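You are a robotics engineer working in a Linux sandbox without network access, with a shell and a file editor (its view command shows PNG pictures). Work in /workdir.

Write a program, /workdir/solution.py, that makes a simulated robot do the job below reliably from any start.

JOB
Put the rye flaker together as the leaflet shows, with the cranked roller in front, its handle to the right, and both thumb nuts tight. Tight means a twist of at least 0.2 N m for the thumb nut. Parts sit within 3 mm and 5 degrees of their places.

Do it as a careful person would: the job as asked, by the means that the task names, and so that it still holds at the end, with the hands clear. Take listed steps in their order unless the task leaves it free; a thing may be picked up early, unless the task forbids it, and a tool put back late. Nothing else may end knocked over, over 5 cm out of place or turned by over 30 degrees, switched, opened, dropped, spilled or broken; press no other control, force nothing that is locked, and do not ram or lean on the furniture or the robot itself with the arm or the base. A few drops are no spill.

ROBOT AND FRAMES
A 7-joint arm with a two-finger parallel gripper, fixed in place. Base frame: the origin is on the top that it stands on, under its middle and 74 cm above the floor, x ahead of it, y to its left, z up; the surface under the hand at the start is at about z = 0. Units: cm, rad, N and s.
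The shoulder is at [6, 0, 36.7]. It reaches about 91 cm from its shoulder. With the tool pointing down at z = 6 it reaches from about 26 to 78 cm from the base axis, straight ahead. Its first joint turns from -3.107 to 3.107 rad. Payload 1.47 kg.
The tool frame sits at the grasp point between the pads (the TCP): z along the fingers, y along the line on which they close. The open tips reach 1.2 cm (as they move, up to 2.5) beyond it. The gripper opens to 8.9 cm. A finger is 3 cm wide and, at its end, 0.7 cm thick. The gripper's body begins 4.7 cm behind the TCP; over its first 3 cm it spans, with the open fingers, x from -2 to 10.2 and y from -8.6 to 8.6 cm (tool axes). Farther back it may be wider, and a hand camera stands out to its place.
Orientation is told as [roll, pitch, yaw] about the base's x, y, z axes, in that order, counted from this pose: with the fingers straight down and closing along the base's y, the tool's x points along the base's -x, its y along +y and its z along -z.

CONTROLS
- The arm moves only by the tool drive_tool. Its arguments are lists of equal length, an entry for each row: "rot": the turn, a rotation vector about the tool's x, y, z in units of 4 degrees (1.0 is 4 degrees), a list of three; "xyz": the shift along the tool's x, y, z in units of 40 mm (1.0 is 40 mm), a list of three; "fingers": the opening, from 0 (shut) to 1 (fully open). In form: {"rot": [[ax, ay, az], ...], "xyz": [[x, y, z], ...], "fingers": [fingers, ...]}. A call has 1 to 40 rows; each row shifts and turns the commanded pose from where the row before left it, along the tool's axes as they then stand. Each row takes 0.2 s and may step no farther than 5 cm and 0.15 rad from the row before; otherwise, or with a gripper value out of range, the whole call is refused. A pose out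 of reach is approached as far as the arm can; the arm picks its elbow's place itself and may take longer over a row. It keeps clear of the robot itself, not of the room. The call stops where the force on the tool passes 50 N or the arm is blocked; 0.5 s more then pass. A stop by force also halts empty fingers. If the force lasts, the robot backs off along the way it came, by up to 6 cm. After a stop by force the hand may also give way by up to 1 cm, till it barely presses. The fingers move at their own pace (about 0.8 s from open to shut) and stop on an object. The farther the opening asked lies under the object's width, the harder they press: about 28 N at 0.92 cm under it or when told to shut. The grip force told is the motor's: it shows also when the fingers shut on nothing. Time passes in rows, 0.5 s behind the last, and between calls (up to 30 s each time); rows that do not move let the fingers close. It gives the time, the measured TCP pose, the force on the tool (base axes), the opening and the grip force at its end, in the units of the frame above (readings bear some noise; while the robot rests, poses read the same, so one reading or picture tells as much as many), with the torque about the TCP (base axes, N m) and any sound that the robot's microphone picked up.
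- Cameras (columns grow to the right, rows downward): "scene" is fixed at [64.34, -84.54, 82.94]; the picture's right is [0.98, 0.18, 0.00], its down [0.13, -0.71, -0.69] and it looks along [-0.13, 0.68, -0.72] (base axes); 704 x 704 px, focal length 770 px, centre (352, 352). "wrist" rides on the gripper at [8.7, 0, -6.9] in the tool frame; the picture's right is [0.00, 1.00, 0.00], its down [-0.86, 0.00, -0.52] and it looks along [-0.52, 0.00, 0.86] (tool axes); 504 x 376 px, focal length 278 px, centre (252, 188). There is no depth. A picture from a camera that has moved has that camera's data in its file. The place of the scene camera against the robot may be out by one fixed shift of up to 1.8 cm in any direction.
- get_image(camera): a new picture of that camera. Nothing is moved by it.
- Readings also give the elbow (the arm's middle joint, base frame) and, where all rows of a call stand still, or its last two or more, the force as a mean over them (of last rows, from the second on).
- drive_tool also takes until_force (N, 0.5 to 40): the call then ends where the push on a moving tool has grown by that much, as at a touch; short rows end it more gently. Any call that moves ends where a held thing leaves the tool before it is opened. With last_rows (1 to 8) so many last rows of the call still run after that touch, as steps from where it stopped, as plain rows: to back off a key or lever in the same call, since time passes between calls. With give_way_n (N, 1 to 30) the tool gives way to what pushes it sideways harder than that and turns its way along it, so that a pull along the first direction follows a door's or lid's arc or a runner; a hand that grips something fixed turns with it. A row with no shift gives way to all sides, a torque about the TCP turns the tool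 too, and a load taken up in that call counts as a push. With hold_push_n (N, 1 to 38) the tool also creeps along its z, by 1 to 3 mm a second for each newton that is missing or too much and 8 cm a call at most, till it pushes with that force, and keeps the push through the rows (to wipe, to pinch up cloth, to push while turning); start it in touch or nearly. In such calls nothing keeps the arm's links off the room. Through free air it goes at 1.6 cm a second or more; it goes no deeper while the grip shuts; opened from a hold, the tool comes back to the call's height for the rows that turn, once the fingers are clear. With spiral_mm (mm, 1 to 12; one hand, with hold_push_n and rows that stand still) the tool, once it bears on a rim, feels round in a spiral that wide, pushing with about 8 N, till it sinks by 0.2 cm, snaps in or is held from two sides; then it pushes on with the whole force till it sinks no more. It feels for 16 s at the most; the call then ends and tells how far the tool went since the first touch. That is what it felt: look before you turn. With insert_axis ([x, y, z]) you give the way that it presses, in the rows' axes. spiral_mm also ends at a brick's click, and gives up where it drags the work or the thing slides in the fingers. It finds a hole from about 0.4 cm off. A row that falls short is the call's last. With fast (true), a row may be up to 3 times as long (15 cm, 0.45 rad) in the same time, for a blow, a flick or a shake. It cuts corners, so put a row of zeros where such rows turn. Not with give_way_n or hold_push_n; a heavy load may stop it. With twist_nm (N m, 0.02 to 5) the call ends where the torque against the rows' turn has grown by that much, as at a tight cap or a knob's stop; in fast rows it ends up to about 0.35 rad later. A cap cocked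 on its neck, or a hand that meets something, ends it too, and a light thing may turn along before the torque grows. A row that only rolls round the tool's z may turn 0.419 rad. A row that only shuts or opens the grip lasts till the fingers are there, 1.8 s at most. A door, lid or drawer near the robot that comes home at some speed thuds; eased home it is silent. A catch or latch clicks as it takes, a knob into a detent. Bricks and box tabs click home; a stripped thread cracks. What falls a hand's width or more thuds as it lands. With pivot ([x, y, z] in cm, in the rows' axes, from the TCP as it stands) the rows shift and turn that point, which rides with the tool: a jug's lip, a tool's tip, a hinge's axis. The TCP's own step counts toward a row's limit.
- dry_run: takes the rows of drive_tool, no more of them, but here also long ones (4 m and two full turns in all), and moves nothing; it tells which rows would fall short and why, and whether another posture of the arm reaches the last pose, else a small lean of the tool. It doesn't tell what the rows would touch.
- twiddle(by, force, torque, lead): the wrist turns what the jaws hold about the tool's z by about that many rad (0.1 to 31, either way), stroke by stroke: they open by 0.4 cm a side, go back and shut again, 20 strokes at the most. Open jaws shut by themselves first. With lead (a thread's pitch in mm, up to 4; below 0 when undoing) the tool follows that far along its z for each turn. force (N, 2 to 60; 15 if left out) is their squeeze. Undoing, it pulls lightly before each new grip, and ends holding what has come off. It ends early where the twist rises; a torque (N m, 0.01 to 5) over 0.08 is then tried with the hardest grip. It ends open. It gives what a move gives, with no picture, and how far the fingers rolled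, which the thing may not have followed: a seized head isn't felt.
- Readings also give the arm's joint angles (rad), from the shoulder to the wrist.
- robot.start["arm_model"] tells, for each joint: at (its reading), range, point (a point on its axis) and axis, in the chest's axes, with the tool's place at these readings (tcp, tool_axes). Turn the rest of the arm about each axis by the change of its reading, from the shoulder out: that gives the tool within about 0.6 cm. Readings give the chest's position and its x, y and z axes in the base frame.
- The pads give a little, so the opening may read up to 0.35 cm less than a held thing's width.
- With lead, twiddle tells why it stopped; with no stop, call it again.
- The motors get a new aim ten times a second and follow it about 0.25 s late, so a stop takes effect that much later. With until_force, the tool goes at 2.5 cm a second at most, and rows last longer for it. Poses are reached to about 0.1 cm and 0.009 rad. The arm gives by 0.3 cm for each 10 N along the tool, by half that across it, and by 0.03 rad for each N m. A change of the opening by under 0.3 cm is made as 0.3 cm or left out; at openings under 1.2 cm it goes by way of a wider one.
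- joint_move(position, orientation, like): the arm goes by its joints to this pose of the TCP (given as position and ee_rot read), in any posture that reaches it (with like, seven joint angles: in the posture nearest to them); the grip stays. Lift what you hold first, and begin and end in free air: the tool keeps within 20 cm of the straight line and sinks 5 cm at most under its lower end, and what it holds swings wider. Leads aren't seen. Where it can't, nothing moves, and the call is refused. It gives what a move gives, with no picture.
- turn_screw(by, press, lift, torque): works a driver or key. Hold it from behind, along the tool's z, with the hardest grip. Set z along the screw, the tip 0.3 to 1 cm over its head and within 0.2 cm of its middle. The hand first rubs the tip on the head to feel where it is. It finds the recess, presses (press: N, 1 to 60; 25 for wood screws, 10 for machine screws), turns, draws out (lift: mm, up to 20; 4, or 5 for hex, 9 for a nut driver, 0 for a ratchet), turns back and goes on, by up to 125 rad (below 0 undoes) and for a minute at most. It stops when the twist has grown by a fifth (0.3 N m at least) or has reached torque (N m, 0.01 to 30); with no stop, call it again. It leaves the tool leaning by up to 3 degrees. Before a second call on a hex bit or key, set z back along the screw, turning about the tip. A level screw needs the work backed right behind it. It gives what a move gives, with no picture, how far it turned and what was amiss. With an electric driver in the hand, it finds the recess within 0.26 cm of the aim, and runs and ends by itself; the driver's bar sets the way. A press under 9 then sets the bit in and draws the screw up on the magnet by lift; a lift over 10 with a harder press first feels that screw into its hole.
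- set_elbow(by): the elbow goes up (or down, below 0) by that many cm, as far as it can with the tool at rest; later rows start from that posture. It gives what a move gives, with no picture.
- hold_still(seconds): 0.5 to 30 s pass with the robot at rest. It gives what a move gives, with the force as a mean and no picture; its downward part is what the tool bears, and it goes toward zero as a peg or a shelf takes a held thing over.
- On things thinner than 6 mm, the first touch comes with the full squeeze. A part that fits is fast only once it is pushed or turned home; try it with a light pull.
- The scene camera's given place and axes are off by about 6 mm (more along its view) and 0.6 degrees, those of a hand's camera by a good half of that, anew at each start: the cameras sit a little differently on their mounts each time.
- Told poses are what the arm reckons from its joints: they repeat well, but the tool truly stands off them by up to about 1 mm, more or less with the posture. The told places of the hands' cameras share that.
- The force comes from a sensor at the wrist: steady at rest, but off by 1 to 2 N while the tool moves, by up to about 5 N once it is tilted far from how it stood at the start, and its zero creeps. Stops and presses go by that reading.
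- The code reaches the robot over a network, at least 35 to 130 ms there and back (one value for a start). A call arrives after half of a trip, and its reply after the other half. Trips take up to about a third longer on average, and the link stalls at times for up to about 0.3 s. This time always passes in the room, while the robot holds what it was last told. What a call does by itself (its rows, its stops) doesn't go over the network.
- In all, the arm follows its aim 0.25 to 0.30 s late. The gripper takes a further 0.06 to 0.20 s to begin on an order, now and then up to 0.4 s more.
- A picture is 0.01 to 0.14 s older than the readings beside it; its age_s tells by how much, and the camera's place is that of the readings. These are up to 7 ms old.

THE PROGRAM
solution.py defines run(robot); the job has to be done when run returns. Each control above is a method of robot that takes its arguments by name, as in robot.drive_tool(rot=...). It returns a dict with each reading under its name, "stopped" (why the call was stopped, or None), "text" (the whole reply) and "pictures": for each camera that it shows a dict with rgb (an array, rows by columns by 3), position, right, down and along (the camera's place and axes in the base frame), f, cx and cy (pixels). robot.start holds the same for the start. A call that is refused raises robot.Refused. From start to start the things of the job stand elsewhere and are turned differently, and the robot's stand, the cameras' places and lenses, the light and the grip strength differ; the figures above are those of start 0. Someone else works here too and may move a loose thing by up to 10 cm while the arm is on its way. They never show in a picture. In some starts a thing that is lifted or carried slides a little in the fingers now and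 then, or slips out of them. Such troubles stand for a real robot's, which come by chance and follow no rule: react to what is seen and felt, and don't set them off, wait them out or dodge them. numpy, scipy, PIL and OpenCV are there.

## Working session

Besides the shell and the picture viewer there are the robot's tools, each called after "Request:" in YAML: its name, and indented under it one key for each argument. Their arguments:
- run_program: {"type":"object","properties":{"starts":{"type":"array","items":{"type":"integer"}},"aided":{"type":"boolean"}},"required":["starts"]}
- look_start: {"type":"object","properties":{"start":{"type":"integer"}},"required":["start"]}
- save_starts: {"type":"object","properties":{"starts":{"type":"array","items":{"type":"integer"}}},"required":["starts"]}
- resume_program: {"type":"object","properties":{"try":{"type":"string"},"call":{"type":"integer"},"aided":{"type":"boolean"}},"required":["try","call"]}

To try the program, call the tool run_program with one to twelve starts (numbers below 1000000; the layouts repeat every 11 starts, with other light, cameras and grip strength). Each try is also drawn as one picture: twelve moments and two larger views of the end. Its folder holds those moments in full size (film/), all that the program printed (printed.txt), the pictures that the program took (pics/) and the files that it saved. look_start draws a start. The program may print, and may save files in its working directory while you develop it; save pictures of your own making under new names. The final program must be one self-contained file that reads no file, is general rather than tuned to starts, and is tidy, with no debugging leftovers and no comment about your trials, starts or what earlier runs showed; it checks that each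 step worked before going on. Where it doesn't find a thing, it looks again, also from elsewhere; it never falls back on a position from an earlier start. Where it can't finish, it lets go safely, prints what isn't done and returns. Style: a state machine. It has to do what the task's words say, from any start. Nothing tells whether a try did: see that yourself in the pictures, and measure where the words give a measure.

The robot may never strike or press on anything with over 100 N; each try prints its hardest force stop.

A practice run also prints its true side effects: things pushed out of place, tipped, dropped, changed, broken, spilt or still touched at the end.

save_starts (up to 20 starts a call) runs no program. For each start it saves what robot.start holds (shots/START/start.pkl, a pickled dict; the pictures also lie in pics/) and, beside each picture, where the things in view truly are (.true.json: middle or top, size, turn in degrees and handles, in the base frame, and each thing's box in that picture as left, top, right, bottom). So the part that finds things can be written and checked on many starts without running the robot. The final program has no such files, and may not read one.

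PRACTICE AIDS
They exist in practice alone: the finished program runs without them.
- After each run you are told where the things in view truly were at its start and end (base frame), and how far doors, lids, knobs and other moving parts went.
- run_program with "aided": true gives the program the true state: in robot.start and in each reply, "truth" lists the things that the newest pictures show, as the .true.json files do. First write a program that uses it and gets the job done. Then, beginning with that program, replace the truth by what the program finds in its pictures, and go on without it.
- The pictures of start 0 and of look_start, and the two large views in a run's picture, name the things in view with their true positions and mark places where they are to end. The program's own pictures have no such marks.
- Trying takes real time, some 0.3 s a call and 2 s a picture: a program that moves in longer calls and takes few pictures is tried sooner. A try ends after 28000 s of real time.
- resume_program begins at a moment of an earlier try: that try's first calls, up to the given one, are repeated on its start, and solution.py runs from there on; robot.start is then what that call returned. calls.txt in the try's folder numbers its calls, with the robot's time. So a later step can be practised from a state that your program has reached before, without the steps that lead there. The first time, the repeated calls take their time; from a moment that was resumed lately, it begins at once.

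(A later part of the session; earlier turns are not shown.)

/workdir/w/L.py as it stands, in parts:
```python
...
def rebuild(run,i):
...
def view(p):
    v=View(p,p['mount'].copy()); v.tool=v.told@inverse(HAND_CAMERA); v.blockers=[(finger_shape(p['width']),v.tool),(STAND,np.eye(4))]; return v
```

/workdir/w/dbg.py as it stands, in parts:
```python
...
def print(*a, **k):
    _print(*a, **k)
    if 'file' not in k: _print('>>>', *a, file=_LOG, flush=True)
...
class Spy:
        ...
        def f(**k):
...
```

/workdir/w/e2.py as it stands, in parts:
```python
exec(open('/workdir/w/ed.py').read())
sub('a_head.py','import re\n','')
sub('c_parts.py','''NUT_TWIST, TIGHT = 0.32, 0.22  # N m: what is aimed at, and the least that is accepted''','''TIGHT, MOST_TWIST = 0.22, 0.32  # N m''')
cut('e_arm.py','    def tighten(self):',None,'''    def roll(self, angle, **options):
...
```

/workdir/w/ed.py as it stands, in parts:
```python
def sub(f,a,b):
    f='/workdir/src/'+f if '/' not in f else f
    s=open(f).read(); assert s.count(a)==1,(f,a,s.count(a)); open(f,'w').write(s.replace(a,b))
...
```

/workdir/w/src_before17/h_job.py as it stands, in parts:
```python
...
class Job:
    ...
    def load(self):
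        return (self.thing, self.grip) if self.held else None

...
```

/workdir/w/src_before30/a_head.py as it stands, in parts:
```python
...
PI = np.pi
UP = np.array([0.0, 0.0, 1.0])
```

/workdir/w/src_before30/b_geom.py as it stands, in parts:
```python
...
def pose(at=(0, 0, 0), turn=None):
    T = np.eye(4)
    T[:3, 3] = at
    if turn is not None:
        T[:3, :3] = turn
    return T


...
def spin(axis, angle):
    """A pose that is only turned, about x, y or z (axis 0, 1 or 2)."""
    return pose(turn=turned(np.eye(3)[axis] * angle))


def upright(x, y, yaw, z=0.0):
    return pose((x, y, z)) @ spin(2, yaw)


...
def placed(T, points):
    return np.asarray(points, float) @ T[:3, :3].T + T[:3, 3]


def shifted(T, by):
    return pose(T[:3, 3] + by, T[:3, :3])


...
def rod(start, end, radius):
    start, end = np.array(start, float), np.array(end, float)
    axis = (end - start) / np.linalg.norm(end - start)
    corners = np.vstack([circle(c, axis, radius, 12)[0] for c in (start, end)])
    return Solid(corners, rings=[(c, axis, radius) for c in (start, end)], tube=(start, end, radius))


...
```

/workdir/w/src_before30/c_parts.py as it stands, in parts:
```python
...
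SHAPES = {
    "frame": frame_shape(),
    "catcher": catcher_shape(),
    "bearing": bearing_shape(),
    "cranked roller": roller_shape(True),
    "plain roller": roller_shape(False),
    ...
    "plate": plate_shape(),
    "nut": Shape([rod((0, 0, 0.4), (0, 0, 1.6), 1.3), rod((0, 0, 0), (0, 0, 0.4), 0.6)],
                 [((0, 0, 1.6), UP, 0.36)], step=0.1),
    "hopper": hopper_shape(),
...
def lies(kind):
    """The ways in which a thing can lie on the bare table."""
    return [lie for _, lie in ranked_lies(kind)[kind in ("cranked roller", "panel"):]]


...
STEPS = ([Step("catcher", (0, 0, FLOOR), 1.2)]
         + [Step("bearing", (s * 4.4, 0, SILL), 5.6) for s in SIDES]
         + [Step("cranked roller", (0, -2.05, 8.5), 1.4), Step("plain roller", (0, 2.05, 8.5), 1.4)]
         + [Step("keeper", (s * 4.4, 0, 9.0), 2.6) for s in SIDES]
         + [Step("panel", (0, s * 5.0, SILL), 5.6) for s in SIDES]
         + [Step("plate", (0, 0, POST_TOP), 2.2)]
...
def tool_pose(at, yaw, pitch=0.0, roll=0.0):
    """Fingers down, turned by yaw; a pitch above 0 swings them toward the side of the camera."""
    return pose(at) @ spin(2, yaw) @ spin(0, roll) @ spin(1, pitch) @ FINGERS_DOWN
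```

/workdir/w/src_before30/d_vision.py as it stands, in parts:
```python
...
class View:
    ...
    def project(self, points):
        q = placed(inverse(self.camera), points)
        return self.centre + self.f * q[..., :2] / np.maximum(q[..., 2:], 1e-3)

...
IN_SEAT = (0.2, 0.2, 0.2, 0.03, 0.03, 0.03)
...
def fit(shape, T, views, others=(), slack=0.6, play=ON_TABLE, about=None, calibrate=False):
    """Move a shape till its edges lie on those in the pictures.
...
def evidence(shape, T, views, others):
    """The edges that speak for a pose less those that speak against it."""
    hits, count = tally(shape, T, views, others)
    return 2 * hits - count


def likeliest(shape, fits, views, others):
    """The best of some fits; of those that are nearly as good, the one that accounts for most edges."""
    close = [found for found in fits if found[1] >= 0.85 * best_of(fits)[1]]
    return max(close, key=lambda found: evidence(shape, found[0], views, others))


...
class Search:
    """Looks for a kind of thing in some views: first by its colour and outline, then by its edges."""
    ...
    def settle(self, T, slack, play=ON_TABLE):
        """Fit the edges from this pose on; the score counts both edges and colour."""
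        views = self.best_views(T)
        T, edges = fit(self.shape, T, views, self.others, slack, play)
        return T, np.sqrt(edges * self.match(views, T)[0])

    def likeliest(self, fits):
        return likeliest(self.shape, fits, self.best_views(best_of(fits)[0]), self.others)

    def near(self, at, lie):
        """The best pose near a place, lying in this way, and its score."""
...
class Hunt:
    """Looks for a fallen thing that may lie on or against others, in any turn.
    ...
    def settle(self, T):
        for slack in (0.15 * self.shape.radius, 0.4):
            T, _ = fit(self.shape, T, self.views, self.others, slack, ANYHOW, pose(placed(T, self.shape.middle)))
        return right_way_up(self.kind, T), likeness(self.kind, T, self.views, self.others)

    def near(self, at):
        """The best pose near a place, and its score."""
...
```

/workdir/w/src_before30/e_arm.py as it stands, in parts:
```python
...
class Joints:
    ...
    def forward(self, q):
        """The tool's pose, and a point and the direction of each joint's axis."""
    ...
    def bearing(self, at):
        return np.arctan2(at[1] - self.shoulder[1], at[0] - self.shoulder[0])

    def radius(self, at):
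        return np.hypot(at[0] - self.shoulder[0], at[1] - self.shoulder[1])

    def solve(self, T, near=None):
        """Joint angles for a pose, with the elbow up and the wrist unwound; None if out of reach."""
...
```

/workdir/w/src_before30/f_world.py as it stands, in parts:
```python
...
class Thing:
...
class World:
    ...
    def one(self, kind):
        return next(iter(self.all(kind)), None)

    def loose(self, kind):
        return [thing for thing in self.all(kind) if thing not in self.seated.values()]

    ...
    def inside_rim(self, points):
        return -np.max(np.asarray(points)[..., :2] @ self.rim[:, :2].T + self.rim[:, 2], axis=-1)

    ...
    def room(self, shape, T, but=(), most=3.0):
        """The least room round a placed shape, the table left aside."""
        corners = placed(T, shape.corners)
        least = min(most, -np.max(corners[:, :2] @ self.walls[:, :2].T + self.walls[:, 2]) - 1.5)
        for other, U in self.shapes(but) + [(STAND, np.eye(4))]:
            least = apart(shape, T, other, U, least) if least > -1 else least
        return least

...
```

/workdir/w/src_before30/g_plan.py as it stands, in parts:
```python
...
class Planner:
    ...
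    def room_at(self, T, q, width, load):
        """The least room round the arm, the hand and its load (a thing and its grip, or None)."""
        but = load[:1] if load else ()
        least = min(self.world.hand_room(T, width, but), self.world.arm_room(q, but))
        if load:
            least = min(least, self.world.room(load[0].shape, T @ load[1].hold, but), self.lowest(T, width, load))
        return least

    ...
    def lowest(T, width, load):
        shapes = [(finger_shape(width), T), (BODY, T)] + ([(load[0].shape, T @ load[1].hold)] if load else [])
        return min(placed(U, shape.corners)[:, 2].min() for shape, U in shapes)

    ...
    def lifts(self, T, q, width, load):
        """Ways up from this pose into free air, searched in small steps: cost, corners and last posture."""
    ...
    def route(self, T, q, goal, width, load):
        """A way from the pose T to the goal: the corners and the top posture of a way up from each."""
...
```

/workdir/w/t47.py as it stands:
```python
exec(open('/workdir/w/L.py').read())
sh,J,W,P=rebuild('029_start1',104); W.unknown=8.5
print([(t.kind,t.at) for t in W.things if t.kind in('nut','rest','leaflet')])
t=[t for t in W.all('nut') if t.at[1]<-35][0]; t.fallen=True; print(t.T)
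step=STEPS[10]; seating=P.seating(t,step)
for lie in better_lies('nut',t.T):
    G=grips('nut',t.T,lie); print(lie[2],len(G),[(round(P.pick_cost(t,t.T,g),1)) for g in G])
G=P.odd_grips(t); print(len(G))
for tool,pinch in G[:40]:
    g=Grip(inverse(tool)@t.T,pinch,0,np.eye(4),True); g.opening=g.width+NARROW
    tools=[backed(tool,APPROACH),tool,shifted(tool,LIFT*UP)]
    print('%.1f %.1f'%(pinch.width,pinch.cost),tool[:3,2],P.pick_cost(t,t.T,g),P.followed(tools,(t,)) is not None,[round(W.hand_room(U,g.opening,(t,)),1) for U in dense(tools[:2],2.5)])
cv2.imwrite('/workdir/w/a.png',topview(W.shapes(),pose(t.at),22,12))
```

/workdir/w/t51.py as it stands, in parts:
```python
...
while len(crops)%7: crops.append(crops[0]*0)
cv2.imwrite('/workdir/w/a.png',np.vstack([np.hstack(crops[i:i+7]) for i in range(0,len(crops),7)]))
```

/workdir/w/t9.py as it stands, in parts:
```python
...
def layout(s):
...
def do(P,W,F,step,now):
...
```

```bash
cd /workdir && cat > w/e1.py <<'EOF'
exec(open('/workdir/w/ed.py').read())
sub('c_parts.py','''rod((0, 0, 0), (0, 0, 0.4), 0.6)],
                 [((0, 0, 1.6), UP, 0.36)], step=0.1),''','''rod((0, 0, 0), (0, 0, 0.4), 0.75)],
                 [((0, 0, z), UP, 0.36) for z in (0, 1.6)], step=0.1),''')
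EOF
python3 w/e1.py; python3 w/t51.py nut 029_start1 029_start2 029_start3 023_start23 023_start13; grep -o "nut[^}]*" /dev/null; python3 - <<'EOF'
exec(open('/workdir/w/L.py').read())
for run in ['023_start13','023_start23']:
    s=set()
    for p in load(run+'/'):
        for t in p['truth'] or []:
            if t['name']=='thumb nut' and t['tilt']>5: s.add((t['tilt'],tuple(t['foot_top_z'])))
    print(run,s)
print(np.degrees(np.arctan2(0.4,0.55)),np.degrees(np.arctan2(0.4,0.7)))
EOF
```

```text
029_start1 89 tilt 0 -> 0 [0.82 0.68 0.54 0.61] [130.  55. -35.  24.]
029_start1 97 tilt 0 -> 0 [0.84 0.74 0.61 0.66] [120.  52. -21.  38.]
029_start1 105 tilt 180 -> 180 [0.74 0.79 0.65 0.85] [ 50.  61.   5. 190.]
029_start2 80 tilt 0 -> 0 [0.82 0.77 0.64 0.7 ] [94. 53.  0. 38.]
029_start2 88 tilt 180 -> 180 [0.77 0.74 0.71 0.85] [ 77.  44.  52. 169.]
029_start2 92 tilt 180 -> 180 [0.65 0.59 0.63 0.84] [ 14. -29.  -9. 131.]
029_start2 96 tilt 90 -> 90 [0.67 0.74 0.87 0.57] [ 16.  46. 134. -32.]
029_start2 100 tilt 0 -> 0 [0.81 0.61 0.56 0.63] [ 97.   5. -22.  28.]
029_start2 108 tilt 180 -> 180 [0.61 0.72 0.63 0.75] [ 18.  57.  21. 147.]
029_start2 109 tilt 180 -> 180 [0.75 0.7  0.67 0.9 ] [ 45.  21.  10. 217.]
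029_start2 110 tilt 180 -> 180 [0.61 0.75 0.65 0.8 ] [ -8.  54.  21. 137.]
029_start2 111 tilt 180 -> 180 [0.72 0.69 0.66 0.9 ] [ 38.  19.   6. 210.]
029_start2 112 tilt 180 -> 180 [0.61 0.71 0.62 0.76] [ -5.  56.  15. 140.]
029_start2 113 tilt 180 -> 180 [0.75 0.7  0.63 0.91] [ 47.  23. -19. 224.]
029_start2 114 tilt 180 -> 180 [0.67 0.75 0.66 0.83] [  9.  45.  20. 158.]
029_start2 118 tilt 180 -> 180 [0.74 0.65 0.64 0.85] [ 41.  -1.   6. 150.]
029_start2 119 tilt 180 -> 180 [0.71 0.68 0.64 0.85] [ 33.   7.  12. 176.]
029_start2 120 tilt 180 -> 180 [0.77 0.63 0.61 0.82] [ 48.  -6.  -5. 142.]
029_start2 121 tilt 180 -> 180 [0.72 0.71 0.63 0.84] [ 36.  33.   0. 180.]
029_start2 122 tilt 180 -> 180 [0.77 0.69 0.66 0.82] [ 59.  33.  28. 134.]
029_start2 123 tilt 180 -> 180 [0.74 0.69 0.63 0.84] [ 47.  23. -18. 174.]
029_start2 124 tilt 180 -> 180 [0.75 0.65 0.64 0.82] [ 41.   4.  15. 139.]
029_start2 125 tilt 180 -> 180 [0.72 0.73 0.63 0.82] [ 34.  37.   5. 170.]
029_start2 126 tilt 180 -> 180 [0.68 0.58 0.58 0.88] [  8. -26. -40. 166.]
029_start2 130 tilt 90 -> 38 [0.69 0.76 0.75 0.63] [19. 67. 51. 13.]
029_start2 134 tilt 0 -> 0 [0.84 0.77 0.6  0.55] [108.  55. -10. -68.]
029_start2 142 tilt 0 -> 0 [0.82 0.72 0.6  0.67] [101.  47. -10.  26.]
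029_start3 98 tilt 0 -> 0 [0.83 0.75 0.6  0.69] [ 95.  48. -18.  24.]
029_start3 106 tilt 0 -> 0 [0.83 0.81 0.61 0.73] [98. 70. -7. 47.]
029_start3 114 tilt 180 -> 180 [0.66 0.61 0.66 0.8 ] [  0. -10.  23. 113.]
029_start3 118 tilt 90 -> 90 [0.58 0.68 0.85 0.64] [  7.  38. 139.   3.]
029_start3 122 tilt 0 -> 0 [0.83 0.78 0.62 0.7 ] [98. 65. -8. 34.]
029_start3 130 tilt 0 -> 0 [0.8  0.77 0.62 0.7 ] [91. 54. -8. 29.]
023_start23 228 tilt 0 -> 0 [0.81 0.66 0.56 0.49] [116.  40. -11. -61.]
023_start23 236 tilt 0 -> 0 [0.84 0.78 0.55 0.66] [107.  59. -23.  27.]
023_start13 191 tilt 0 -> 0 [0.83 0.74 0.6  0.7 ] [107.  44. -18.  31.]
023_start13 199 tilt 0 -> 0 [0.82 0.8  0.6  0.69] [ 87.  67. -19.  21.]
023_start13 207 tilt 0 -> 0 [0.82 0.78 0.58 0.69] [ 96.  60. -23.  27.]
023_start13 215 tilt 90 -> 90 [0.5  0.54 0.68 0.45] [-22. -26. 105. -64.]
023_start13 216 tilt 90 -> 90 [0.6  0.66 0.74 0.52] [  4.  27.  98. -43.]
023_start13 267 tilt 90 -> 0 [0. 0. 0. 0.] [-58. -79. -83. -69.]
023_start13 {(180, (0.0, 1.6)), (180, (0.8, 2.4)), (90, (0.3, 3.9)), (90, (-0.4, 3.0)), (38, (-0.3, 2.5))}
023_start23 {(90, (-0.1, 2.7)), (158, (-0.2, 2.6))}
36.02737338510361 29.74488129694223
```

```bash
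cd /workdir && cat > w/t53.py <<'EOF'
exec(open('/workdir/w/L.py').read())
crops=[]
for run,idx,at in (('030_start45',(22,23,24,25,26,27),(57.8,-16.5,1.7)),('030_start45',(31,32),(1.1,-43.4,1.7)),('030_start41',(20,21,22,23,24,25),(2.6,-55,1.7))):
    sh=load(run+'/')
    for i in idx:
        v=view(sh[i]); c=np.array(at)
        a=v.project(c[None])[0].astype(int); r=int(8*v.f/np.linalg.norm(v.eye-c))
        im=cv2.getRectSubPix(v.rgb,(2*r,2*r),tuple(map(float,a))); im=cv2.resize(im,(280,280),interpolation=cv2.INTER_CUBIC)[:,:,::-1].copy()
        cv2.putText(im,'%d'%(i),(3,14),0,.5,(0,255,255)); crops.append(im)
while len(crops)%5: crops.append(crops[0]*0)
cv2.imwrite('/workdir/w/a.png',np.vstack([np.hstack(crops[i:i+5]) for i in range(0,len(crops),5)]))
EOF
python3 w/t53.py
```

```text
(no output)
```

View /workdir/w/a.png

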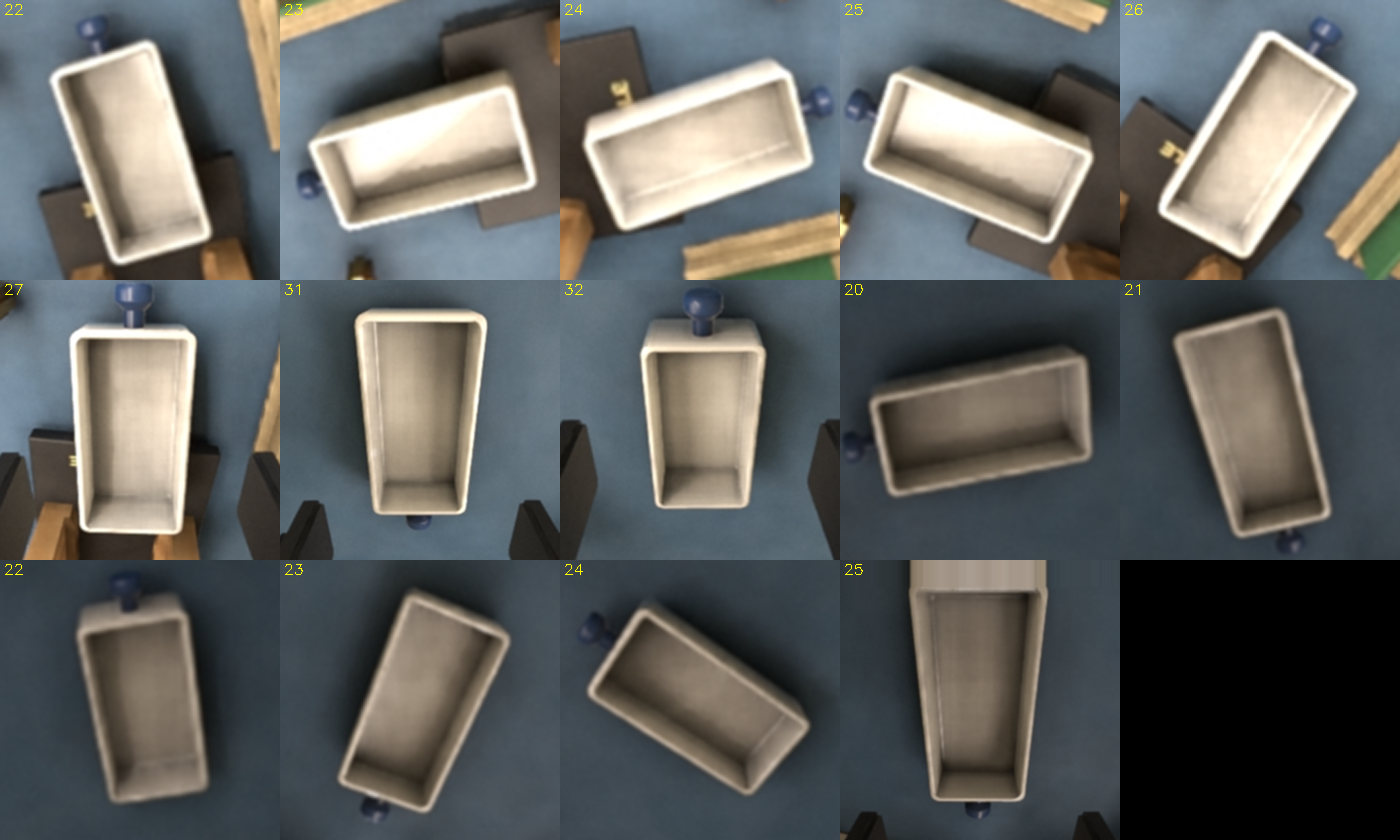

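```bash
cd /workdir && cat > w/t54.py <<'EOF'
exec(open('/workdir/w/L.py').read())
sh,J,W,P=rebuild('030_start45',26)
views=[view(sh[i]) for i in (22,23,24,25,26)]
H=Hunt('catcher',views,W.things); S=SHAPES['catcher']
T,sc=H.near(np.array([57.8,-16.5,2.5])); print(T[2,2],sc,evidence(S,T,views,H.others))
for ax in range(3):
    U,s=H.settle(T@pose(S.middle)@spin(ax,PI)@pose(-S.middle)); print(ax,U[2,2],s,evidence(S,U,views,H.others))
    if ax==1: UP_=U
v=view(sh[27])
for X in (T,UP_):
    Y,s=fit(S,X,[v],H.others,0.4,IN_SEAT,pose(placed(X,S.middle))); print('close',Y[2,2],s,evidence(S,Y,[v],H.others))
for run,i,at in (('030_start45',31,(1.1,-43.4,0)),('030_start45',32,(1.1,-43.4,0)),('030_start41',25,(2.6,-55,0)),('030_start41',(20,21,22),(2.6,-55,0)),('030_start41',(20,21,22,23,24),(2.6,-55,0)),('030_start45',15,(81.6,-23.9,0)),('030_start41',17,(75,-45.5,0))):
    sh=load(run+'/'); vs=[view(sh[k]) for k in np.atleast_1d(i)]
    s=Search('catcher',vs); fits=[s.near(np.array(at),lie) for lie in lies('catcher')]
    print(run,i,np.array([f[1] for f in fits]),np.round([evidence(S,f[0],vs,()) for f in fits]),s.likeliest(fits)[0][2,2])
EOF
python3 w/t54.py
```

```text
-0.9861148470993106 0.8631023961726333 566.1799582355902
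0 0.9840130579138074 0.5823775243220934 -263.06796019441026
1 0.9713694360756858 0.7318009759019318 214.75256621848212
2 -0.9804656212182163 0.6361921115877129 16.630118521178474
close -0.9879166540571791 0.7414036830127932 81.11163749229854
close 0.9754304441452902 0.6003549007851144 52.7866778129702
030_start45 31 [0.73 0.29 0.34 0.39 0.67] [112. -49. -35.  -7.  32.] 0.9999999900984722
030_start45 32 [0.81 0.29 0.33 0.35 0.83] [ 142.  -91. -105.  -85.  103.] 0.9999999913662933
030_start41 25 [0.75 0.3  0.53 0.43 0.74] [103. -36.  25.   3.  57.] 0.9999999875587445
030_start41 (20, 21, 22) [0.76 0.31 0.41 0.37 0.81] [ 137. -215. -251. -266.  234.] -0.9999999952852798
030_start41 (20, 21, 22, 23, 24) [0.84 0.29 0.47 0.38 0.78] [ 462. -350. -165. -494.  180.] 0.9999999982187059
030_start45 15 [0.76 0.44 0.44 0.3  0.67] [104. -14. -21. -63.   8.] 0.9999999999876946
030_start41 17 [0.73 0.38 0.36 0.39 0.68] [ 59. -27. -64. -57.   7.] 0.9999999954072325
```

```bash
cd /workdir && python3 w/t47.py | cut -c1-200 | head -20; python3 - <<'EOF'
import cv2; cv2.imwrite('/workdir/w/b.png',cv2.imread('/workdir/w/a.png'))
EOF
python3 w/show.py 029_start1 101,103,104,105 1.3; python3 - <<'EOF'
import cv2,numpy as np
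a=cv2.imread('/workdir/w/a.png'); b=cv2.imread('/workdir/w/b.png'); b=cv2.copyMakeBorder(b,0,a.shape[0]-b.shape[0],0,0,cv2.BORDER_CONSTANT)
cv2.imwrite('/workdir/w/a.png',np.hstack([a,b]))
EOF
grep -n "truth\|RESULT\|>>>" runs/029_start1/log.txt | tail -8 | cut -c1-400
```

```text
[('leaflet', array([ 42.22, -41.52,   0.05])), ('rest', array([ 22.37, -31.79,   0.11])), ('nut', array([ 24.47, -41.74,   1.26]))]
[[ -0.    -0.89  -0.46  24.47]
 [  0.    -0.46   0.89 -41.74]
 [ -1.     0.     0.     1.26]
 [  0.     0.     0.     1.  ]]
[0. 0. 1. 0.] 16 [inf, inf, inf, inf, inf, inf, inf, inf, inf, inf, inf, inf, inf, inf, inf, inf]
[-1.    0.    0.    1.26] 26 [inf, inf, inf, inf, inf, inf, inf, inf, inf, inf, inf, inf, inf, inf, inf, inf, inf, inf, inf, inf, inf, inf, inf, inf, inf, inf]
0
656:!! RESULT panel ok left 0
683:>>> trouble: the nut has left the fingers
709:!! truth 92 97 {(24.1, -40.9, 1.3): ([2.6, 2.6, 1.6], 24.0, 90, [-0.3, 2.9]), (31.0, -17.6, 0.8): ([2.6, 2.6, 1.6], -21.0, 0, [0.0, 1.6])} known [(array([ 31.03, -17.65,   0.78]), np.float64(1.0)), (array([ 24.1 , -41.03,   1.26]), np.float64(0.0))]
737:>>> trouble: the nut has left the fingers
763:!! truth 100 105 {(24.1, -40.9, 1.3): ([2.6, 2.6, 1.6], 24.0, 90, [-0.3, 2.9]), (30.7, -13.9, 0.8): ([2.6, 2.6, 1.6], 23.0, 180, [0.0, 1.6])} known [(array([ 24.1 , -41.03,   1.26]), np.float64(0.0)), (array([ 30.82, -13.94,   0.79]), np.float64(1.0))]
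774:>>> no way to bring the nut to its seat
778:>>> not done: catcher, bearing, bearing, cranked roller, plain roller, keeper, keeper, panel, panel, plate, nut, nut, hopper
779:!! RESULT nut FAIL left 1
```

View /workdir/w/a.png

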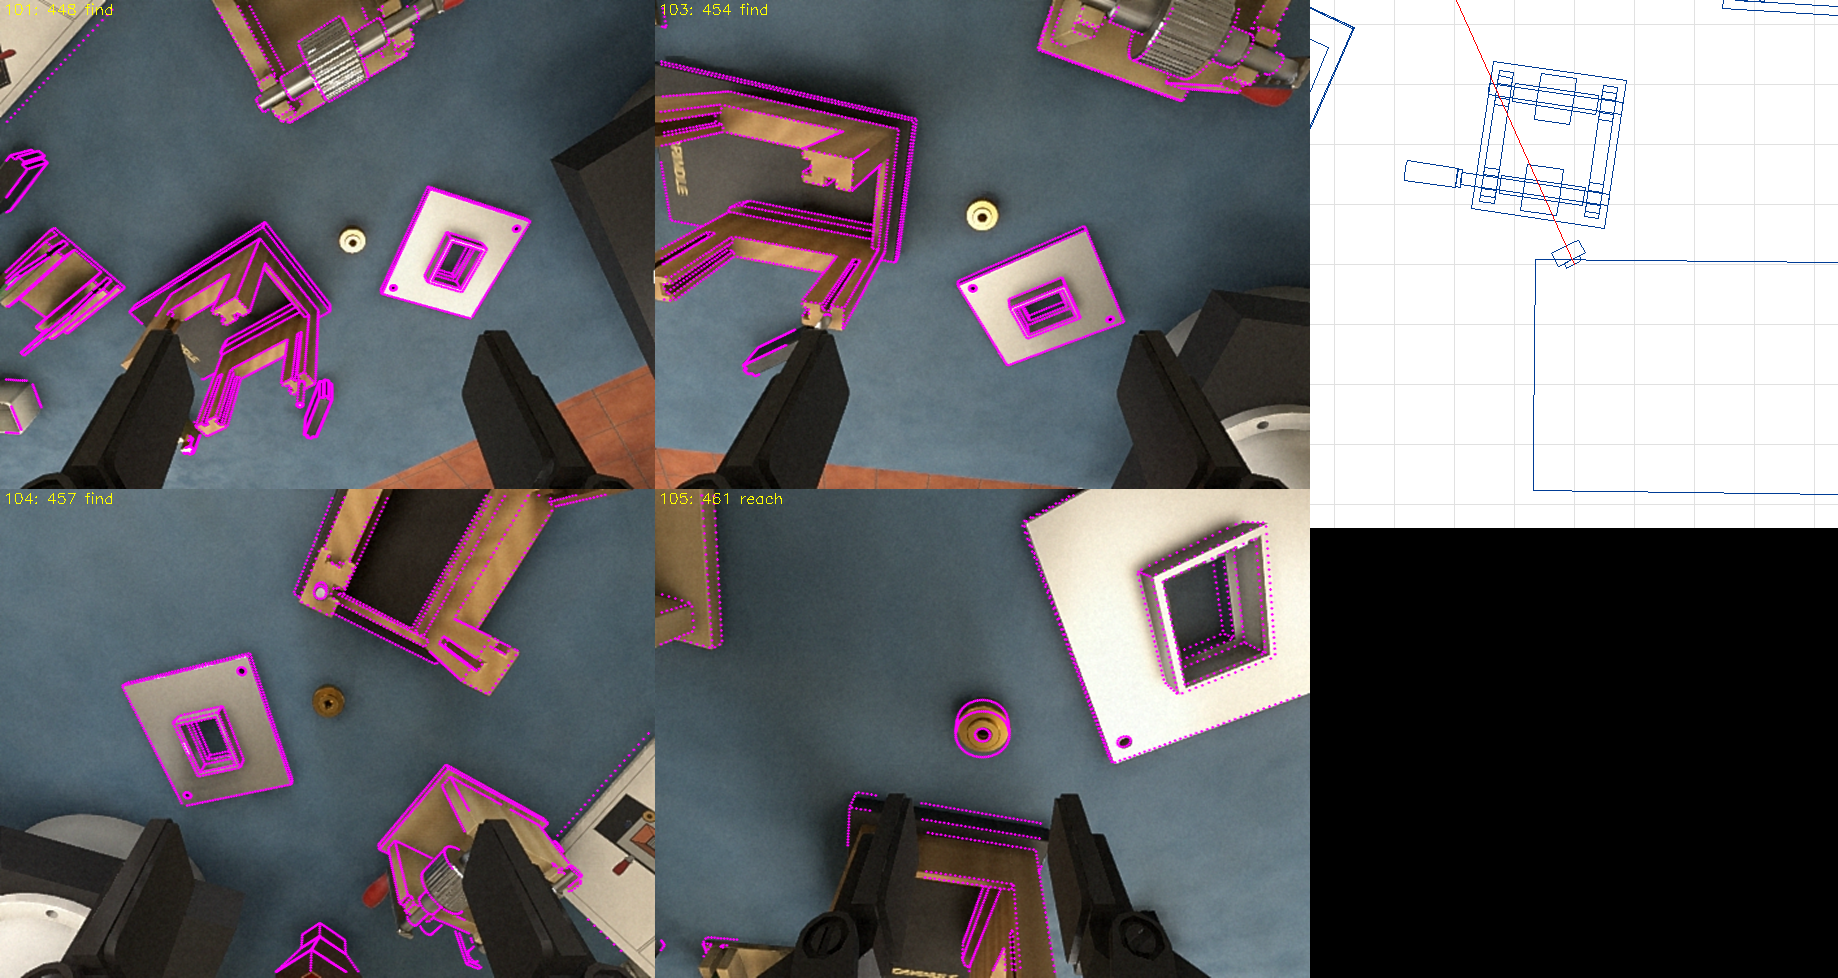

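```bash
cd /workdir && cat w/fz.py; echo -----; cat w/t41.py; echo -----; cat w/t45.py; echo ----; cat w/t37.py; echo ----; cat w/t9.py
```

```text
import sys,re
n=0
for f in sys.argv[1:]:
  for l in open(f):
    if not l.strip(): continue
    n+=1; b=[s.strip() for s in l.split('|') if re.search('FAIL|NOROUTE|NOQ|Error',s)]
    if b: print(l.split()[0],b)
print(n,'layouts')
-----
exec(open('/workdir/w/t9.py').read())
# fuzzed layouts: seed -> layout seed%11, every thing jittered and turned
_L={}
def fuzz(seed):
    rng=np.random.default_rng(seed); s=seed%11
    if s not in _L: _L[s]=layout(s)[1]
    W=copy.copy(_L[s]); W.seated={}; W.things=[Thing(t.kind,t.T.copy()) for t in _L[s].things]; J=W.joints; F=W.one('frame')
    for t in W.things:
        if 'roller' in t.kind: t.carrier=W.one('rest')
        if t.kind=='panel': t.carrier=W.one('holder')
    for rep in range(2):
      for t in [W.things[i] for i in rng.permutation(len(W.things))]:
        if t.carrier or t.kind=='leaflet': continue
        old=t.T.copy(); group=[t]+W.riders(t)
        for _ in range(30):
            d=rng.normal(0,2.5 if t.kind in('frame','rest','holder') else 4,2)
            a={'frame':rng.integers(4)*PI/2+rng.normal(0,.15),'rest':rng.normal(0,.2),'holder':rng.normal(0,.2)}.get(t.kind,rng.uniform(0,6.3))
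            m=placed(old,t.shape.middle)*(1,1,0)
            W.move(t,pose(m+np.r_[d,0])@spin(2,a)@pose(-m)@old); r=J.radius(t.middle)
            lim={'frame':(38,58),'rest':(20,72),'holder':(30,76),'nut':(20,70),'plate':(18,70),'bearing':(20,75),'keeper':(19,79)}.get(t.kind,(16,83))
            if lim[0]<r<lim[1] and W.inside_rim(t.middle)>8 and min(W.room(o.shape,o.T,group) for o in group)>1.5: break
            W.move(t,old)
    return J,W,Planner(W),F
if sys.argv[0].endswith('t41.py'):
  for s in (range(*map(int,sys.argv[1].split(':'))) if ':' in sys.argv[1] else map(int,sys.argv[1:])):
    J,W,P,F=fuzz(s); print('\n',s,end=' '); now=tool_pose(F.at+30*UP,J.bearing(F.at)+PI)
    for step in STEPS: now=do(P,W,F,step,now)
-----
exec(open('/workdir/w/crops.py').read())
class H: pass
for n in map(int,sys.argv[1:]):
    run,kind,at,a,b=CASES[n]
    sh,J,W,P=rebuild(run,a); ii=range(a,a+5 if b-a>=5 else b)
    f='/workdir/w/case%d.pkl'%n
    if not os.path.exists(f) or not os.path.getsize(f):
        h=H(); h.world=W; E=Eyes(h); E.views=[view(sh[i]) for i in ii]; t=E.make_out(kind,np.array(at))
        if t is None: print(n,'not made out'); continue
        pickle.dump(t.T,open(f,'wb'))
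    t=Thing(kind,pickle.load(open(f,'rb'))); t.fallen=True; W.things.append(t); W.unknown=8.5
    t0=time.time(); G=P.odd_grips(t); t1=time.time(); g=P.salvage(t)
    print(n,kind,len(odd_pinches(kind)),'odd',len(G),'%.0fs'%(t1-t0),g and ('w %.1f cost %.1f tilt %d topples %s carrier %s'%(g.width,g.cost,np.degrees(np.arccos(min(1,-g.tool(t.T)[2,2]))),g.topples,g.place[1] and g.place[1].kind),'tip',placed(inverse(g.hold),(0,0,tip_reach(g.width)))),'%.0fs'%(time.time()-t1),flush=True)
----
exec(open('/workdir/w/crops.py').read())
# make_out on recorded drops
class H: pass
ims=[]
sel=[int(a) for a in sys.argv[2:]] or range(len(CASES))
for n in sel:
    run,kind,at,a,b=CASES[n]
    sh,J,W,P=rebuild(run,a); t0=time.time(); ii=range(a,a+5 if b-a>=5 else b)
    vs=[view(sh[i]) for i in ii]
    h=H(); h.world=W; h.look_at=lambda *a,**k:[]; E=Eyes(h); E.views=vs
    lost=np.r_[at[:2],0]+(3,4,0); rec=[]
    _s=Eyes.search; _n=Hunt.near
    def s_(self,*a): r=_s(self,*a); rec.append('flat %.2f ev %d'%(r[1],evidence(SHAPES[kind],r[0],vs,W.shapes()))); return r
    def n_(self,*a): r=_n(self,*a); rec.append('free %.2f ev %d'%(r[1],evidence(SHAPES[kind],r[0],vs,W.shapes()))); return r
    Eyes.search=s_; Hunt.near=n_
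    ok=E.spot_fallen(kind,W.cells(lost,25.)); Eyes.search=_s; Hunt.near=_n
    t=W.things[-1] if ok else None
    print(n,kind,rec,*(('err',t.middle-at,'up %.2f'%t.T[2,2],t.propped) if ok else ('NONE',)),'%.0fs'%(time.time()-t0),flush=True)
    oth=W.shapes([t]); c0=t.middle if ok else np.array(at,float)
    v=max(vs,key=lambda v:v.sees(c0+SHAPES[kind].filling-SHAPES[kind].middle,oth).mean()+0.01*v.camera[2,2]); c=v.project(c0); r=v.f*max(4,SHAPES[kind].radius*1.4)/np.linalg.norm(v.eye-at)
    M=np.array([[125/r,0,125-c[0]*125/r],[0,125/r,125-c[1]*125/r]]); im=cv2.warpAffine(np.ascontiguousarray(v.rgb[:,:,::-1]),M,(250,250),flags=cv2.INTER_CUBIC)
    if ok:
      for p in v.project(placed(t.T,visible_edges(t.shape,t.T,v,oth)[0]))@M[:,:2].T+M[:,2]: cv2.circle(im,(int(p[0]*8),int(p[1]*8)),6,(255,0,255),-1,cv2.LINE_AA,3)
    cv2.putText(im,'%d'%n,(3,14),0,.5,(0,255,255)); ims.append(im)
    if ok:
        step=next(s for s in STEPS if s.kind==kind); t0=time.time()
        for o in W.loose(kind):
            if o is not t: o.kind='x'
        TURNS['x']=2; W.unknown=8.5
        m=P.move_for(step); print('    move',m and (m[0].kind,m[1].width,round(m[1].cost,1),m[2]),'%.0fs'%(time.time()-t0),flush=True)
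while len(ims)%5: ims.append(ims[0]*0)
cv2.imwrite(sys.argv[1],np.vstack([np.hstack(ims[i:i+5]) for i in range(0,len(ims),5)]))
----
exec(open('/workdir/w/L.py').read())
def layout(s):
    sh=load('007_start%d/'%s); tr=truths(sh); J=Joints(start(s)); W=World(J); P=Planner(W)
    for p in sh:
        if p['tag']!='scene0': W.add_table(View(p))
    W.things=[Thing(k,T) for k,T in tr]; W.square_walls(); F=W.one('frame'); W.unknown=8.5
    for t in W.things:
        if 'roller' in t.kind: t.carrier=W.one('rest')
        if t.kind=='panel': t.carrier=W.one('holder')
    return J,W,P,F
def go(P,now,goal,width,load):
    q=P.joints.solve(now)
    if q is None: q=P.joints.solve(now,P.joints.solve(shifted(now,-3*UP)))
    if q is None: print('NOQ',end=' '); return goal
    r=P.route(now,q,goal,width,load)
    if r is None:
        J=P.joints; b=(J.bearing(goal[:3,3])+J.bearing(now[:3,3]))/2; M=tool_pose(J.shoulder+placed(spin(2,b),(44,0,0)),b+PI)
        r1=P.route(now,q,M,width,load); r2=P.route(M,J.solve(M),goal,width,load)
        print('detour' if r1 and r2 else 'NOROUTE[%s %s lifts %d %d]'%(bool(r1),bool(r2),len(P.lifts(now,q,width,load)),len(P.lifts(goal,J.solve(goal),width,load))),end=' ')
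    elif len(r[0])>2 or len(r[2])>2: print('bend%d,%d'%(len(r[0]),len(r[2])),end=' ')
    return goal
def do(P,W,F,step,now):
    t0=time.time()
    for rep in range(4):
        r=P.move_for(step)
        if not r: break
        t,g,park=r; go(P,now,backed(g.tool(t.T),APPROACH),g.opening,None); now=shifted(g.tool(t.T),LIFT*UP); t.carrier=None
        if not park: break
        print('(park %s p%.0f w%.1f)'%(t.kind[:4],np.degrees(np.arccos(min(1,-now[2,2]))),g.width),end=' ')
        T,c=P.parking(t,t.T,g,P.seating(t,step) if t.kind==step.kind else ()); go(P,now,g.tool(shifted(T,5*UP)),g.width,(t,g)); t.T,t.carrier=T,c; now=shifted(g.tool(T),7*UP)
    if r and not r[2]:
        c,path=P.way_in(t,P.ways_in(t,step),g); go(P,now,g.tool(F.T@path[0]),g.width,(t,g)); now=shifted(g.tool(F.T@path[-1]),7*UP)
        print('%s p%.0f w%.1f %s%.0fs |'%(step.kind[:4],np.degrees(np.arccos(min(1,-now[2,2]))),g.width,'y%.1f,%.1f '%(path[1][1,3],path[2][1,3]) if step.kind=='catcher' else '',time.time()-t0),end=' ',flush=True)
    else: t=W.loose(step.kind)[0]; print('%s FAIL %.0fs |'%(step.kind,time.time()-t0),end=' ',flush=True)
    t.T=F.T@pose(step.seat); t.carrier=F; W.seated[step]=t
    return now
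if sys.argv[0].endswith('t9.py'):
  for s in map(int,sys.argv[1:]):
    J,W,P,F=layout(s); print('\n',s,end=' '); now=tool_pose(F.at+30*UP,J.bearing(F.at)+PI)
    for step in STEPS: now=do(P,W,F,step,now)
```

```bash
cd /workdir && cat > w/t55.py <<'EOF'
exec(open('/workdir/w/t9.py').read())
# fuzzed drops: a part lies anyhow near its way, often against a neighbour
_L={}
def dropped(seed):
    rng=np.random.default_rng(seed); s=seed%11
    if s not in _L: _L[s]=layout(s)[1]
    W=copy.copy(_L[s]); W.seated={}; W.things=[Thing(t.kind,t.T.copy()) for t in _L[s].things]; J=W.joints; F=W.one('frame')
    for t in W.things:
        if 'roller' in t.kind: t.carrier=W.one('rest')
        if t.kind=='panel': t.carrier=W.one('holder')
    k=rng.integers(len(STEPS)); step=STEPS[k]
    for st in STEPS[:k]:
        t=W.loose(st.kind)[0]; t.T=F.T@pose(st.seat); t.carrier=F; W.seated[st]=t
    t=W.loose(step.kind)[0]; home=t.middle; t.carrier=None; t.fallen=True; L=lies(t.kind)
    while True:
        at=home+(F.at-home)*(rng.random() if rng.random()<.4 else 0)+rng.normal(0,9 if t.kind=='nut' else 4,3)
        lie=L[rng.integers(len(L))]; t.T=upright(at[0],at[1],rng.uniform(0,6.3))@lie
        if W.room(t.shape,t.T,[t])>0.02 and W.inside_rim(t.middle)>3: break
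    if rng.random()<.5:
        a=rng.uniform(0,6.3); d=np.array([np.cos(a),np.sin(a),0])*.2
        for _ in range(40):
            if W.room(t.shape,shifted(t.T,d),[t])<0.02 or W.inside_rim(t.middle+d)<3: break
            t.T=shifted(t.T,d)
    return J,W,Planner(W),F,step,t
if sys.argv[0].endswith('t55.py'):
  for s in (range(*map(int,sys.argv[1].split(':'))) if ':' in sys.argv[1] else map(int,sys.argv[1:])):
    J,W,P,F,step,t=dropped(s); print('\n',s,'up %.1f r %d room %.1f'%(t.T[2,2],J.radius(t.middle),W.room(t.shape,t.T,[t])),end=' '); now=tool_pose(F.at+30*UP,J.bearing(F.at)+PI)
    do(P,W,F,step,now)
EOF
sed -i 's/for rep in range(4):/for rep in range(7):/' w/t9.py
(timeout 560 python3 w/t55.py 0:100 > w/d1.txt 2>&1 &) ; timeout 560 python3 w/t55.py 100:200 > w/d2.txt 2>&1; sleep 5; cat w/d1.txt w/d2.txt | grep -c . ; cat w/d1.txt w/d2.txt | grep -E "FAIL|NOROUTE|NOQ|Error" | cut -c1-200
```

```text
173
 14 up -1.0 r 34 room 0.3 (park bear p0 w1.6) (park bear p52 w7.9) NOROUTE[False True lifts 12 13] (park bear p52 w7.9) NOROUTE[False True lifts 12 13] bear p0 w1.6 14s | 
 21 up 0.2 r 15 room 0.1 cranked roller FAIL 5s | 
 31 up 0.0 r 33 room 0.0 (park pane p20 w7.9) NOROUTE[False True lifts 9 12] (park pane p52 w7.9) pane p0 w0.4 5s | 
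 34 up 1.0 r 88 room 3.0 catcher FAIL 5s | 
 41 up 0.0 r 85 room 3.0 panel FAIL 3s | 
 77 up 0.0 r 28 room 0.2 (park catc p52 w0.2) NOROUTE[True False lifts 12 12] catc p0 w5.6 y-11.9,-6.0 14s | 
 84 up 0.0 r 90 room 3.0 panel FAIL 7s | 
 101 up 1.0 r 43 room 0.0 plain roller FAIL 7s | 
 107 up 0.0 r 46 room 0.1 (park bear p0 w7.9) (park bear p52 w7.9) NOROUTE[True False lifts 12 13] NOROUTE[False True lifts 12 12] bear p0 w1.6 6s | 
 124 up -1.0 r 7 room 0.0 nut FAIL 5s | 
 158 up 0.0 r 43 room 3.0 (park keep p30 w7.9) NOROUTE[True False lifts 12 13] NOROUTE[False True lifts 12 12] keep p0 w1.6 3s | 
```

```bash
cd /workdir && cat > w/t56.py <<'EOF'
exec(open('/workdir/w/t55.py').read())
_go=go
def go(P,now,goal,width,load):
    J=P.joints; q=J.solve(now)
    if q is not None and P.route(now,q,goal,width,load) is None:
        a=P.lifts(now,q,width,load); b=P.lifts(goal,J.solve(goal),width,load)
        print('\n  from',now[:3,3],now[:3,2],q,'\n  to',goal[:3,3],goal[:3,2],J.solve(goal))
        if a and b:
            print('  top',a[-1][1][-1][:3,3],a[-1][2],b[-1][1][-1][:3,3],b[-1][2])
            print('  low',[round(P.lowest(J.forward(x)[0],width,load)) for x in np.linspace(a[-1][2],b[-1][2],9)],[round(P.room_at(J.forward(x)[0],x,width,load)) for x in np.linspace(a[-1][2],b[-1][2],9)])
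    return _go(P,now,goal,width,load)
for s in map(int,sys.argv[1:]):
    J,W,P,F,step,t=dropped(s); print('\n',s,end=' '); do(P,W,F,step,tool_pose(F.at+30*UP,J.bearing(F.at)+PI))
EOF
timeout 500 python3 w/t56.py 14 31 77 107 158; grep -nE "no free way|would not swing" -B6 runs/029_start2/log.txt | grep -vE "^[0-9]+-    fit" | cut -c1-230 | tail -40
```

```text
 14 (park bear p0 w1.6) (park bear p52 w7.9) 
  from [ 7.65 43.34  4.52] [-0.56  0.56 -0.62] [ 0.05  1.24  0.86  2.54 -0.32 -0.21 -1.51] 
  to [ 6.42 44.57  6.72] [ 0.44 -0.43 -0.79] [ 1.85  0.77 -0.13  1.77 -0.3   1.18 -0.43]
  top [ 7.65 43.34 34.52] [-0.57  1.11  1.84  2.63 -0.56  0.47 -0.69] [ 6.42 44.57 34.72] [ 1.81  0.35 -0.05  1.57 -0.35  1.78 -0.58]
  low [32, 22, 13, 8, 6, 8, 14, 23, 33] [3, 3, 3, 3, 3, 3, 3, 3, 3]
NOROUTE[False True lifts 12 13] (park bear p52 w7.9) 
  from [ 7.33 43.66  4.52] [-0.56  0.56 -0.62] [ 0.07  1.25  0.86  2.54 -0.33 -0.22 -1.5 ] 
  to [ 3.9  46.04  6.97] [ 0.44 -0.43 -0.79] [ 1.89  0.81 -0.12  1.68 -0.28  1.23 -0.43]
  top [ 7.33 43.66 34.52] [-0.56  1.09  1.84  2.62 -0.56  0.46 -0.68] [ 3.9  46.04 34.97] [ 1.85  0.42 -0.06  1.47 -0.33  1.82 -0.57]
  low [32, 22, 13, 8, 6, 8, 14, 23, 33] [3, 3, 3, 3, 3, 3, 3, 3, 3]
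NOROUTE[False True lifts 12 13] bear p0 w1.6 18s | 
 31 (park pane p20 w7.9) 
  from [38.9  -9.67  4.33] [ 0.11 -0.32 -0.94] [ 0.64  0.54 -0.6   2.76  0.31 -0.16 -2.07] 
  to [37.63 21.71  7.13] [ 0.31 -0.14 -0.94] [ 1.51  0.45 -0.78  2.64 -0.39  0.05 -1.52]
  top [38.9  -9.67 33.33] [ 1.76  1.21 -2.15  2.55  0.78  1.23 -2.77] [37.63 21.71 33.13] [ 0.65 -0.39  0.1   2.47 -0.35  0.96 -1.77]
  low [31, 21, 14, 9, 7, 9, 13, 21, 31] [3, 3, 3, 3, 3, 3, 3, 3, 3]
NOROUTE[False True lifts 9 12] (park pane p52 w7.9) pane p0 w0.4 7s | 
 77 (park catc p52 w0.2) 
  from [ 29.   -18.51   5.45] [-0.61  0.5  -0.62] [-1.09  0.8   0.42  1.99 -0.27  1.35 -2.91] 
  to [31.33 30.31  8.62] [ 0.42  0.45 -0.79] [ 1.2   0.6  -0.29  2.85 -0.05 -0.94 -2.9 ]
  top [ 29.   -18.51  34.45] [-1.55  0.29  0.97  1.87 -0.1   2.01 -2.95] [29.33 28.31 34.62] [ 2.2   1.32 -2.23  2.6  -1.62 -1.51 -1.33]
  low [31, 14, 1, -7, -8, -3, 6, 18, 31] [3, 2, -1, -7, -8, -3, 2, 3, 3]
NOROUTE[True False lifts 12 12] catc p0 w5.6 y-11.9,-6.0 12s | 
 107 (park bear p0 w7.9) (park bear p52 w7.9) 
  from [42.44 -8.83  4.52] [-0.74 -0.28 -0.62] [ 0.05  0.88 -0.1   1.74 -0.25  1.38  2.88] 
  to [40.59 -9.57  6.97] [ 0.57  0.23 -0.79] [-1.35  0.7   0.53  2.83 -0.62 -0.56  2.36]
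  top [42.44 -8.83 34.52] [ 0.01  0.36 -0.03  1.64 -0.32  1.99  2.75] [40.59 -9.57 34.97] [-2.61  1.22  2.16  2.76 -0.77  0.8   2.91]
  low [32, 23, 15, 9, 8, 10, 15, 24, 33] [3, 3, 3, 3, 3, 3, 3, 3, 3]
NOROUTE[True False lifts 12 13] NOROUTE[False True lifts 12 12] bear p0 w1.6 6s | 
 158 (park keep p30 w7.9) 
  from [44.59 21.5   4.46] [-0.5   0.04 -0.87] [0.32 0.75 0.09 1.85 0.2  1.03 0.33] 
  to [42.54 26.01  6.81] [ 0.87 -0.   -0.5 ] [ 2.12  1.36 -0.83  2.59  0.48 -0.46  1.37]
  top [44.59 21.5  34.46] [0.36 0.28 0.03 1.63 0.22 1.71 0.44] [42.54 26.01 34.81] [ 2.74  0.99 -1.77  2.74  0.65  0.08  0.52]
  low [32, 23, 15, 9, 6, 8, 13, 22, 33] [3, 3, 3, 3, 3, 3, 3, 3, 3]
NOROUTE[True False lifts 12 13] 
  from [42.54 26.01  8.81] [ 0.87 -0.   -0.5 ] [ 2.13  1.29 -0.86  2.62  0.5  -0.46  1.3 ] 
  to [44.  26.  10.2] [ 0.  0. -1.] [ 0.6   0.39 -0.    2.28 -0.    0.47  2.18]
  top [42.54 26.01 34.81] [ 2.74  0.99 -1.77  2.74  0.65  0.08  0.52] [44.  26.  34.2] [ 0.6  -0.04 -0.    2.04  0.    1.14  2.18]
  low [32, 22, 13, 9, 8, 10, 16, 23, 32] [3, 3, 3, 3, 3, 3, 3, 3, 3]
NOROUTE[False True lifts 12 12] keep p0 w1.6 3s | 1045-626 picture 132
1047-627 drive 3  t 956.4 [ 34.79 -41.4    5.3 ] F [-0.1  0.9 -0.7] w 2.56 27.5 q   
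1048-== park nut nut
1049-628 drive 4  t 959.0 [ 34.77 -41.38  13.24] F [ 0.1  1.3 -0.9] w 2.56 28.3 q   
1050-629 joint 0  t 960.7 [ 27.59 -38.33  36.7 ] F [ 0.3  0.8 -0.7] w 2.56 27.8 q [-1.1 -0.1  0.   2.1  0.   1.2 -0. ]  
1051:>>> trouble: no free way
1052-== recover nut nut
1053-== back_out nut nut
1054-630 drive 5 {'until_force': 20.0} t 962.6 [ 27.59 -38.41  38.88] F [ 0.4  1.  -0.9] w 2.56 28.2 q   
1055-== park nut nut
1056-631 joint 0  t 964.5 [ 24.09 -40.11  36.67] F [ 0.4  1.  -0.8] w 2.56 28.5 q [-1.1 -0.1 -0.   2.1  0.   1.2  0. ]  
1057:>>> trouble: no free way
--
1065-636 joint 0  t 972.0 [ 17.01 -38.77  15.27] F [0.2 1.3 0.6] w 2.56 28.0 q [-1.   0.4  0.1  2.9  0.6 -0.9  0.2]  
1066-637 joint_move REFUSED it found no way there; nothing moved
1067-638 joint 0  t 973.1 [ 13.84 -36.59  16.87] F [ 0.3  1.6 -0.5] w 2.56 27.9 q [-1.   0.4  0.1  3.   0.7 -1.2  0.3]  
1068-639 joint_move REFUSED it found no way there; nothing moved
1069-640 joint 0  t 974.1 [ 12.52 -35.39  17.96] F [ 0.2  1.7 -0.2] w 2.56 28.5 q [-1.   0.5  0.1  3.   0.7 -1.2  0.3]  
1070-641 joint_move REFUSED it found no way there; nothing moved
1071:>>> trouble: the arm would not swing there
```

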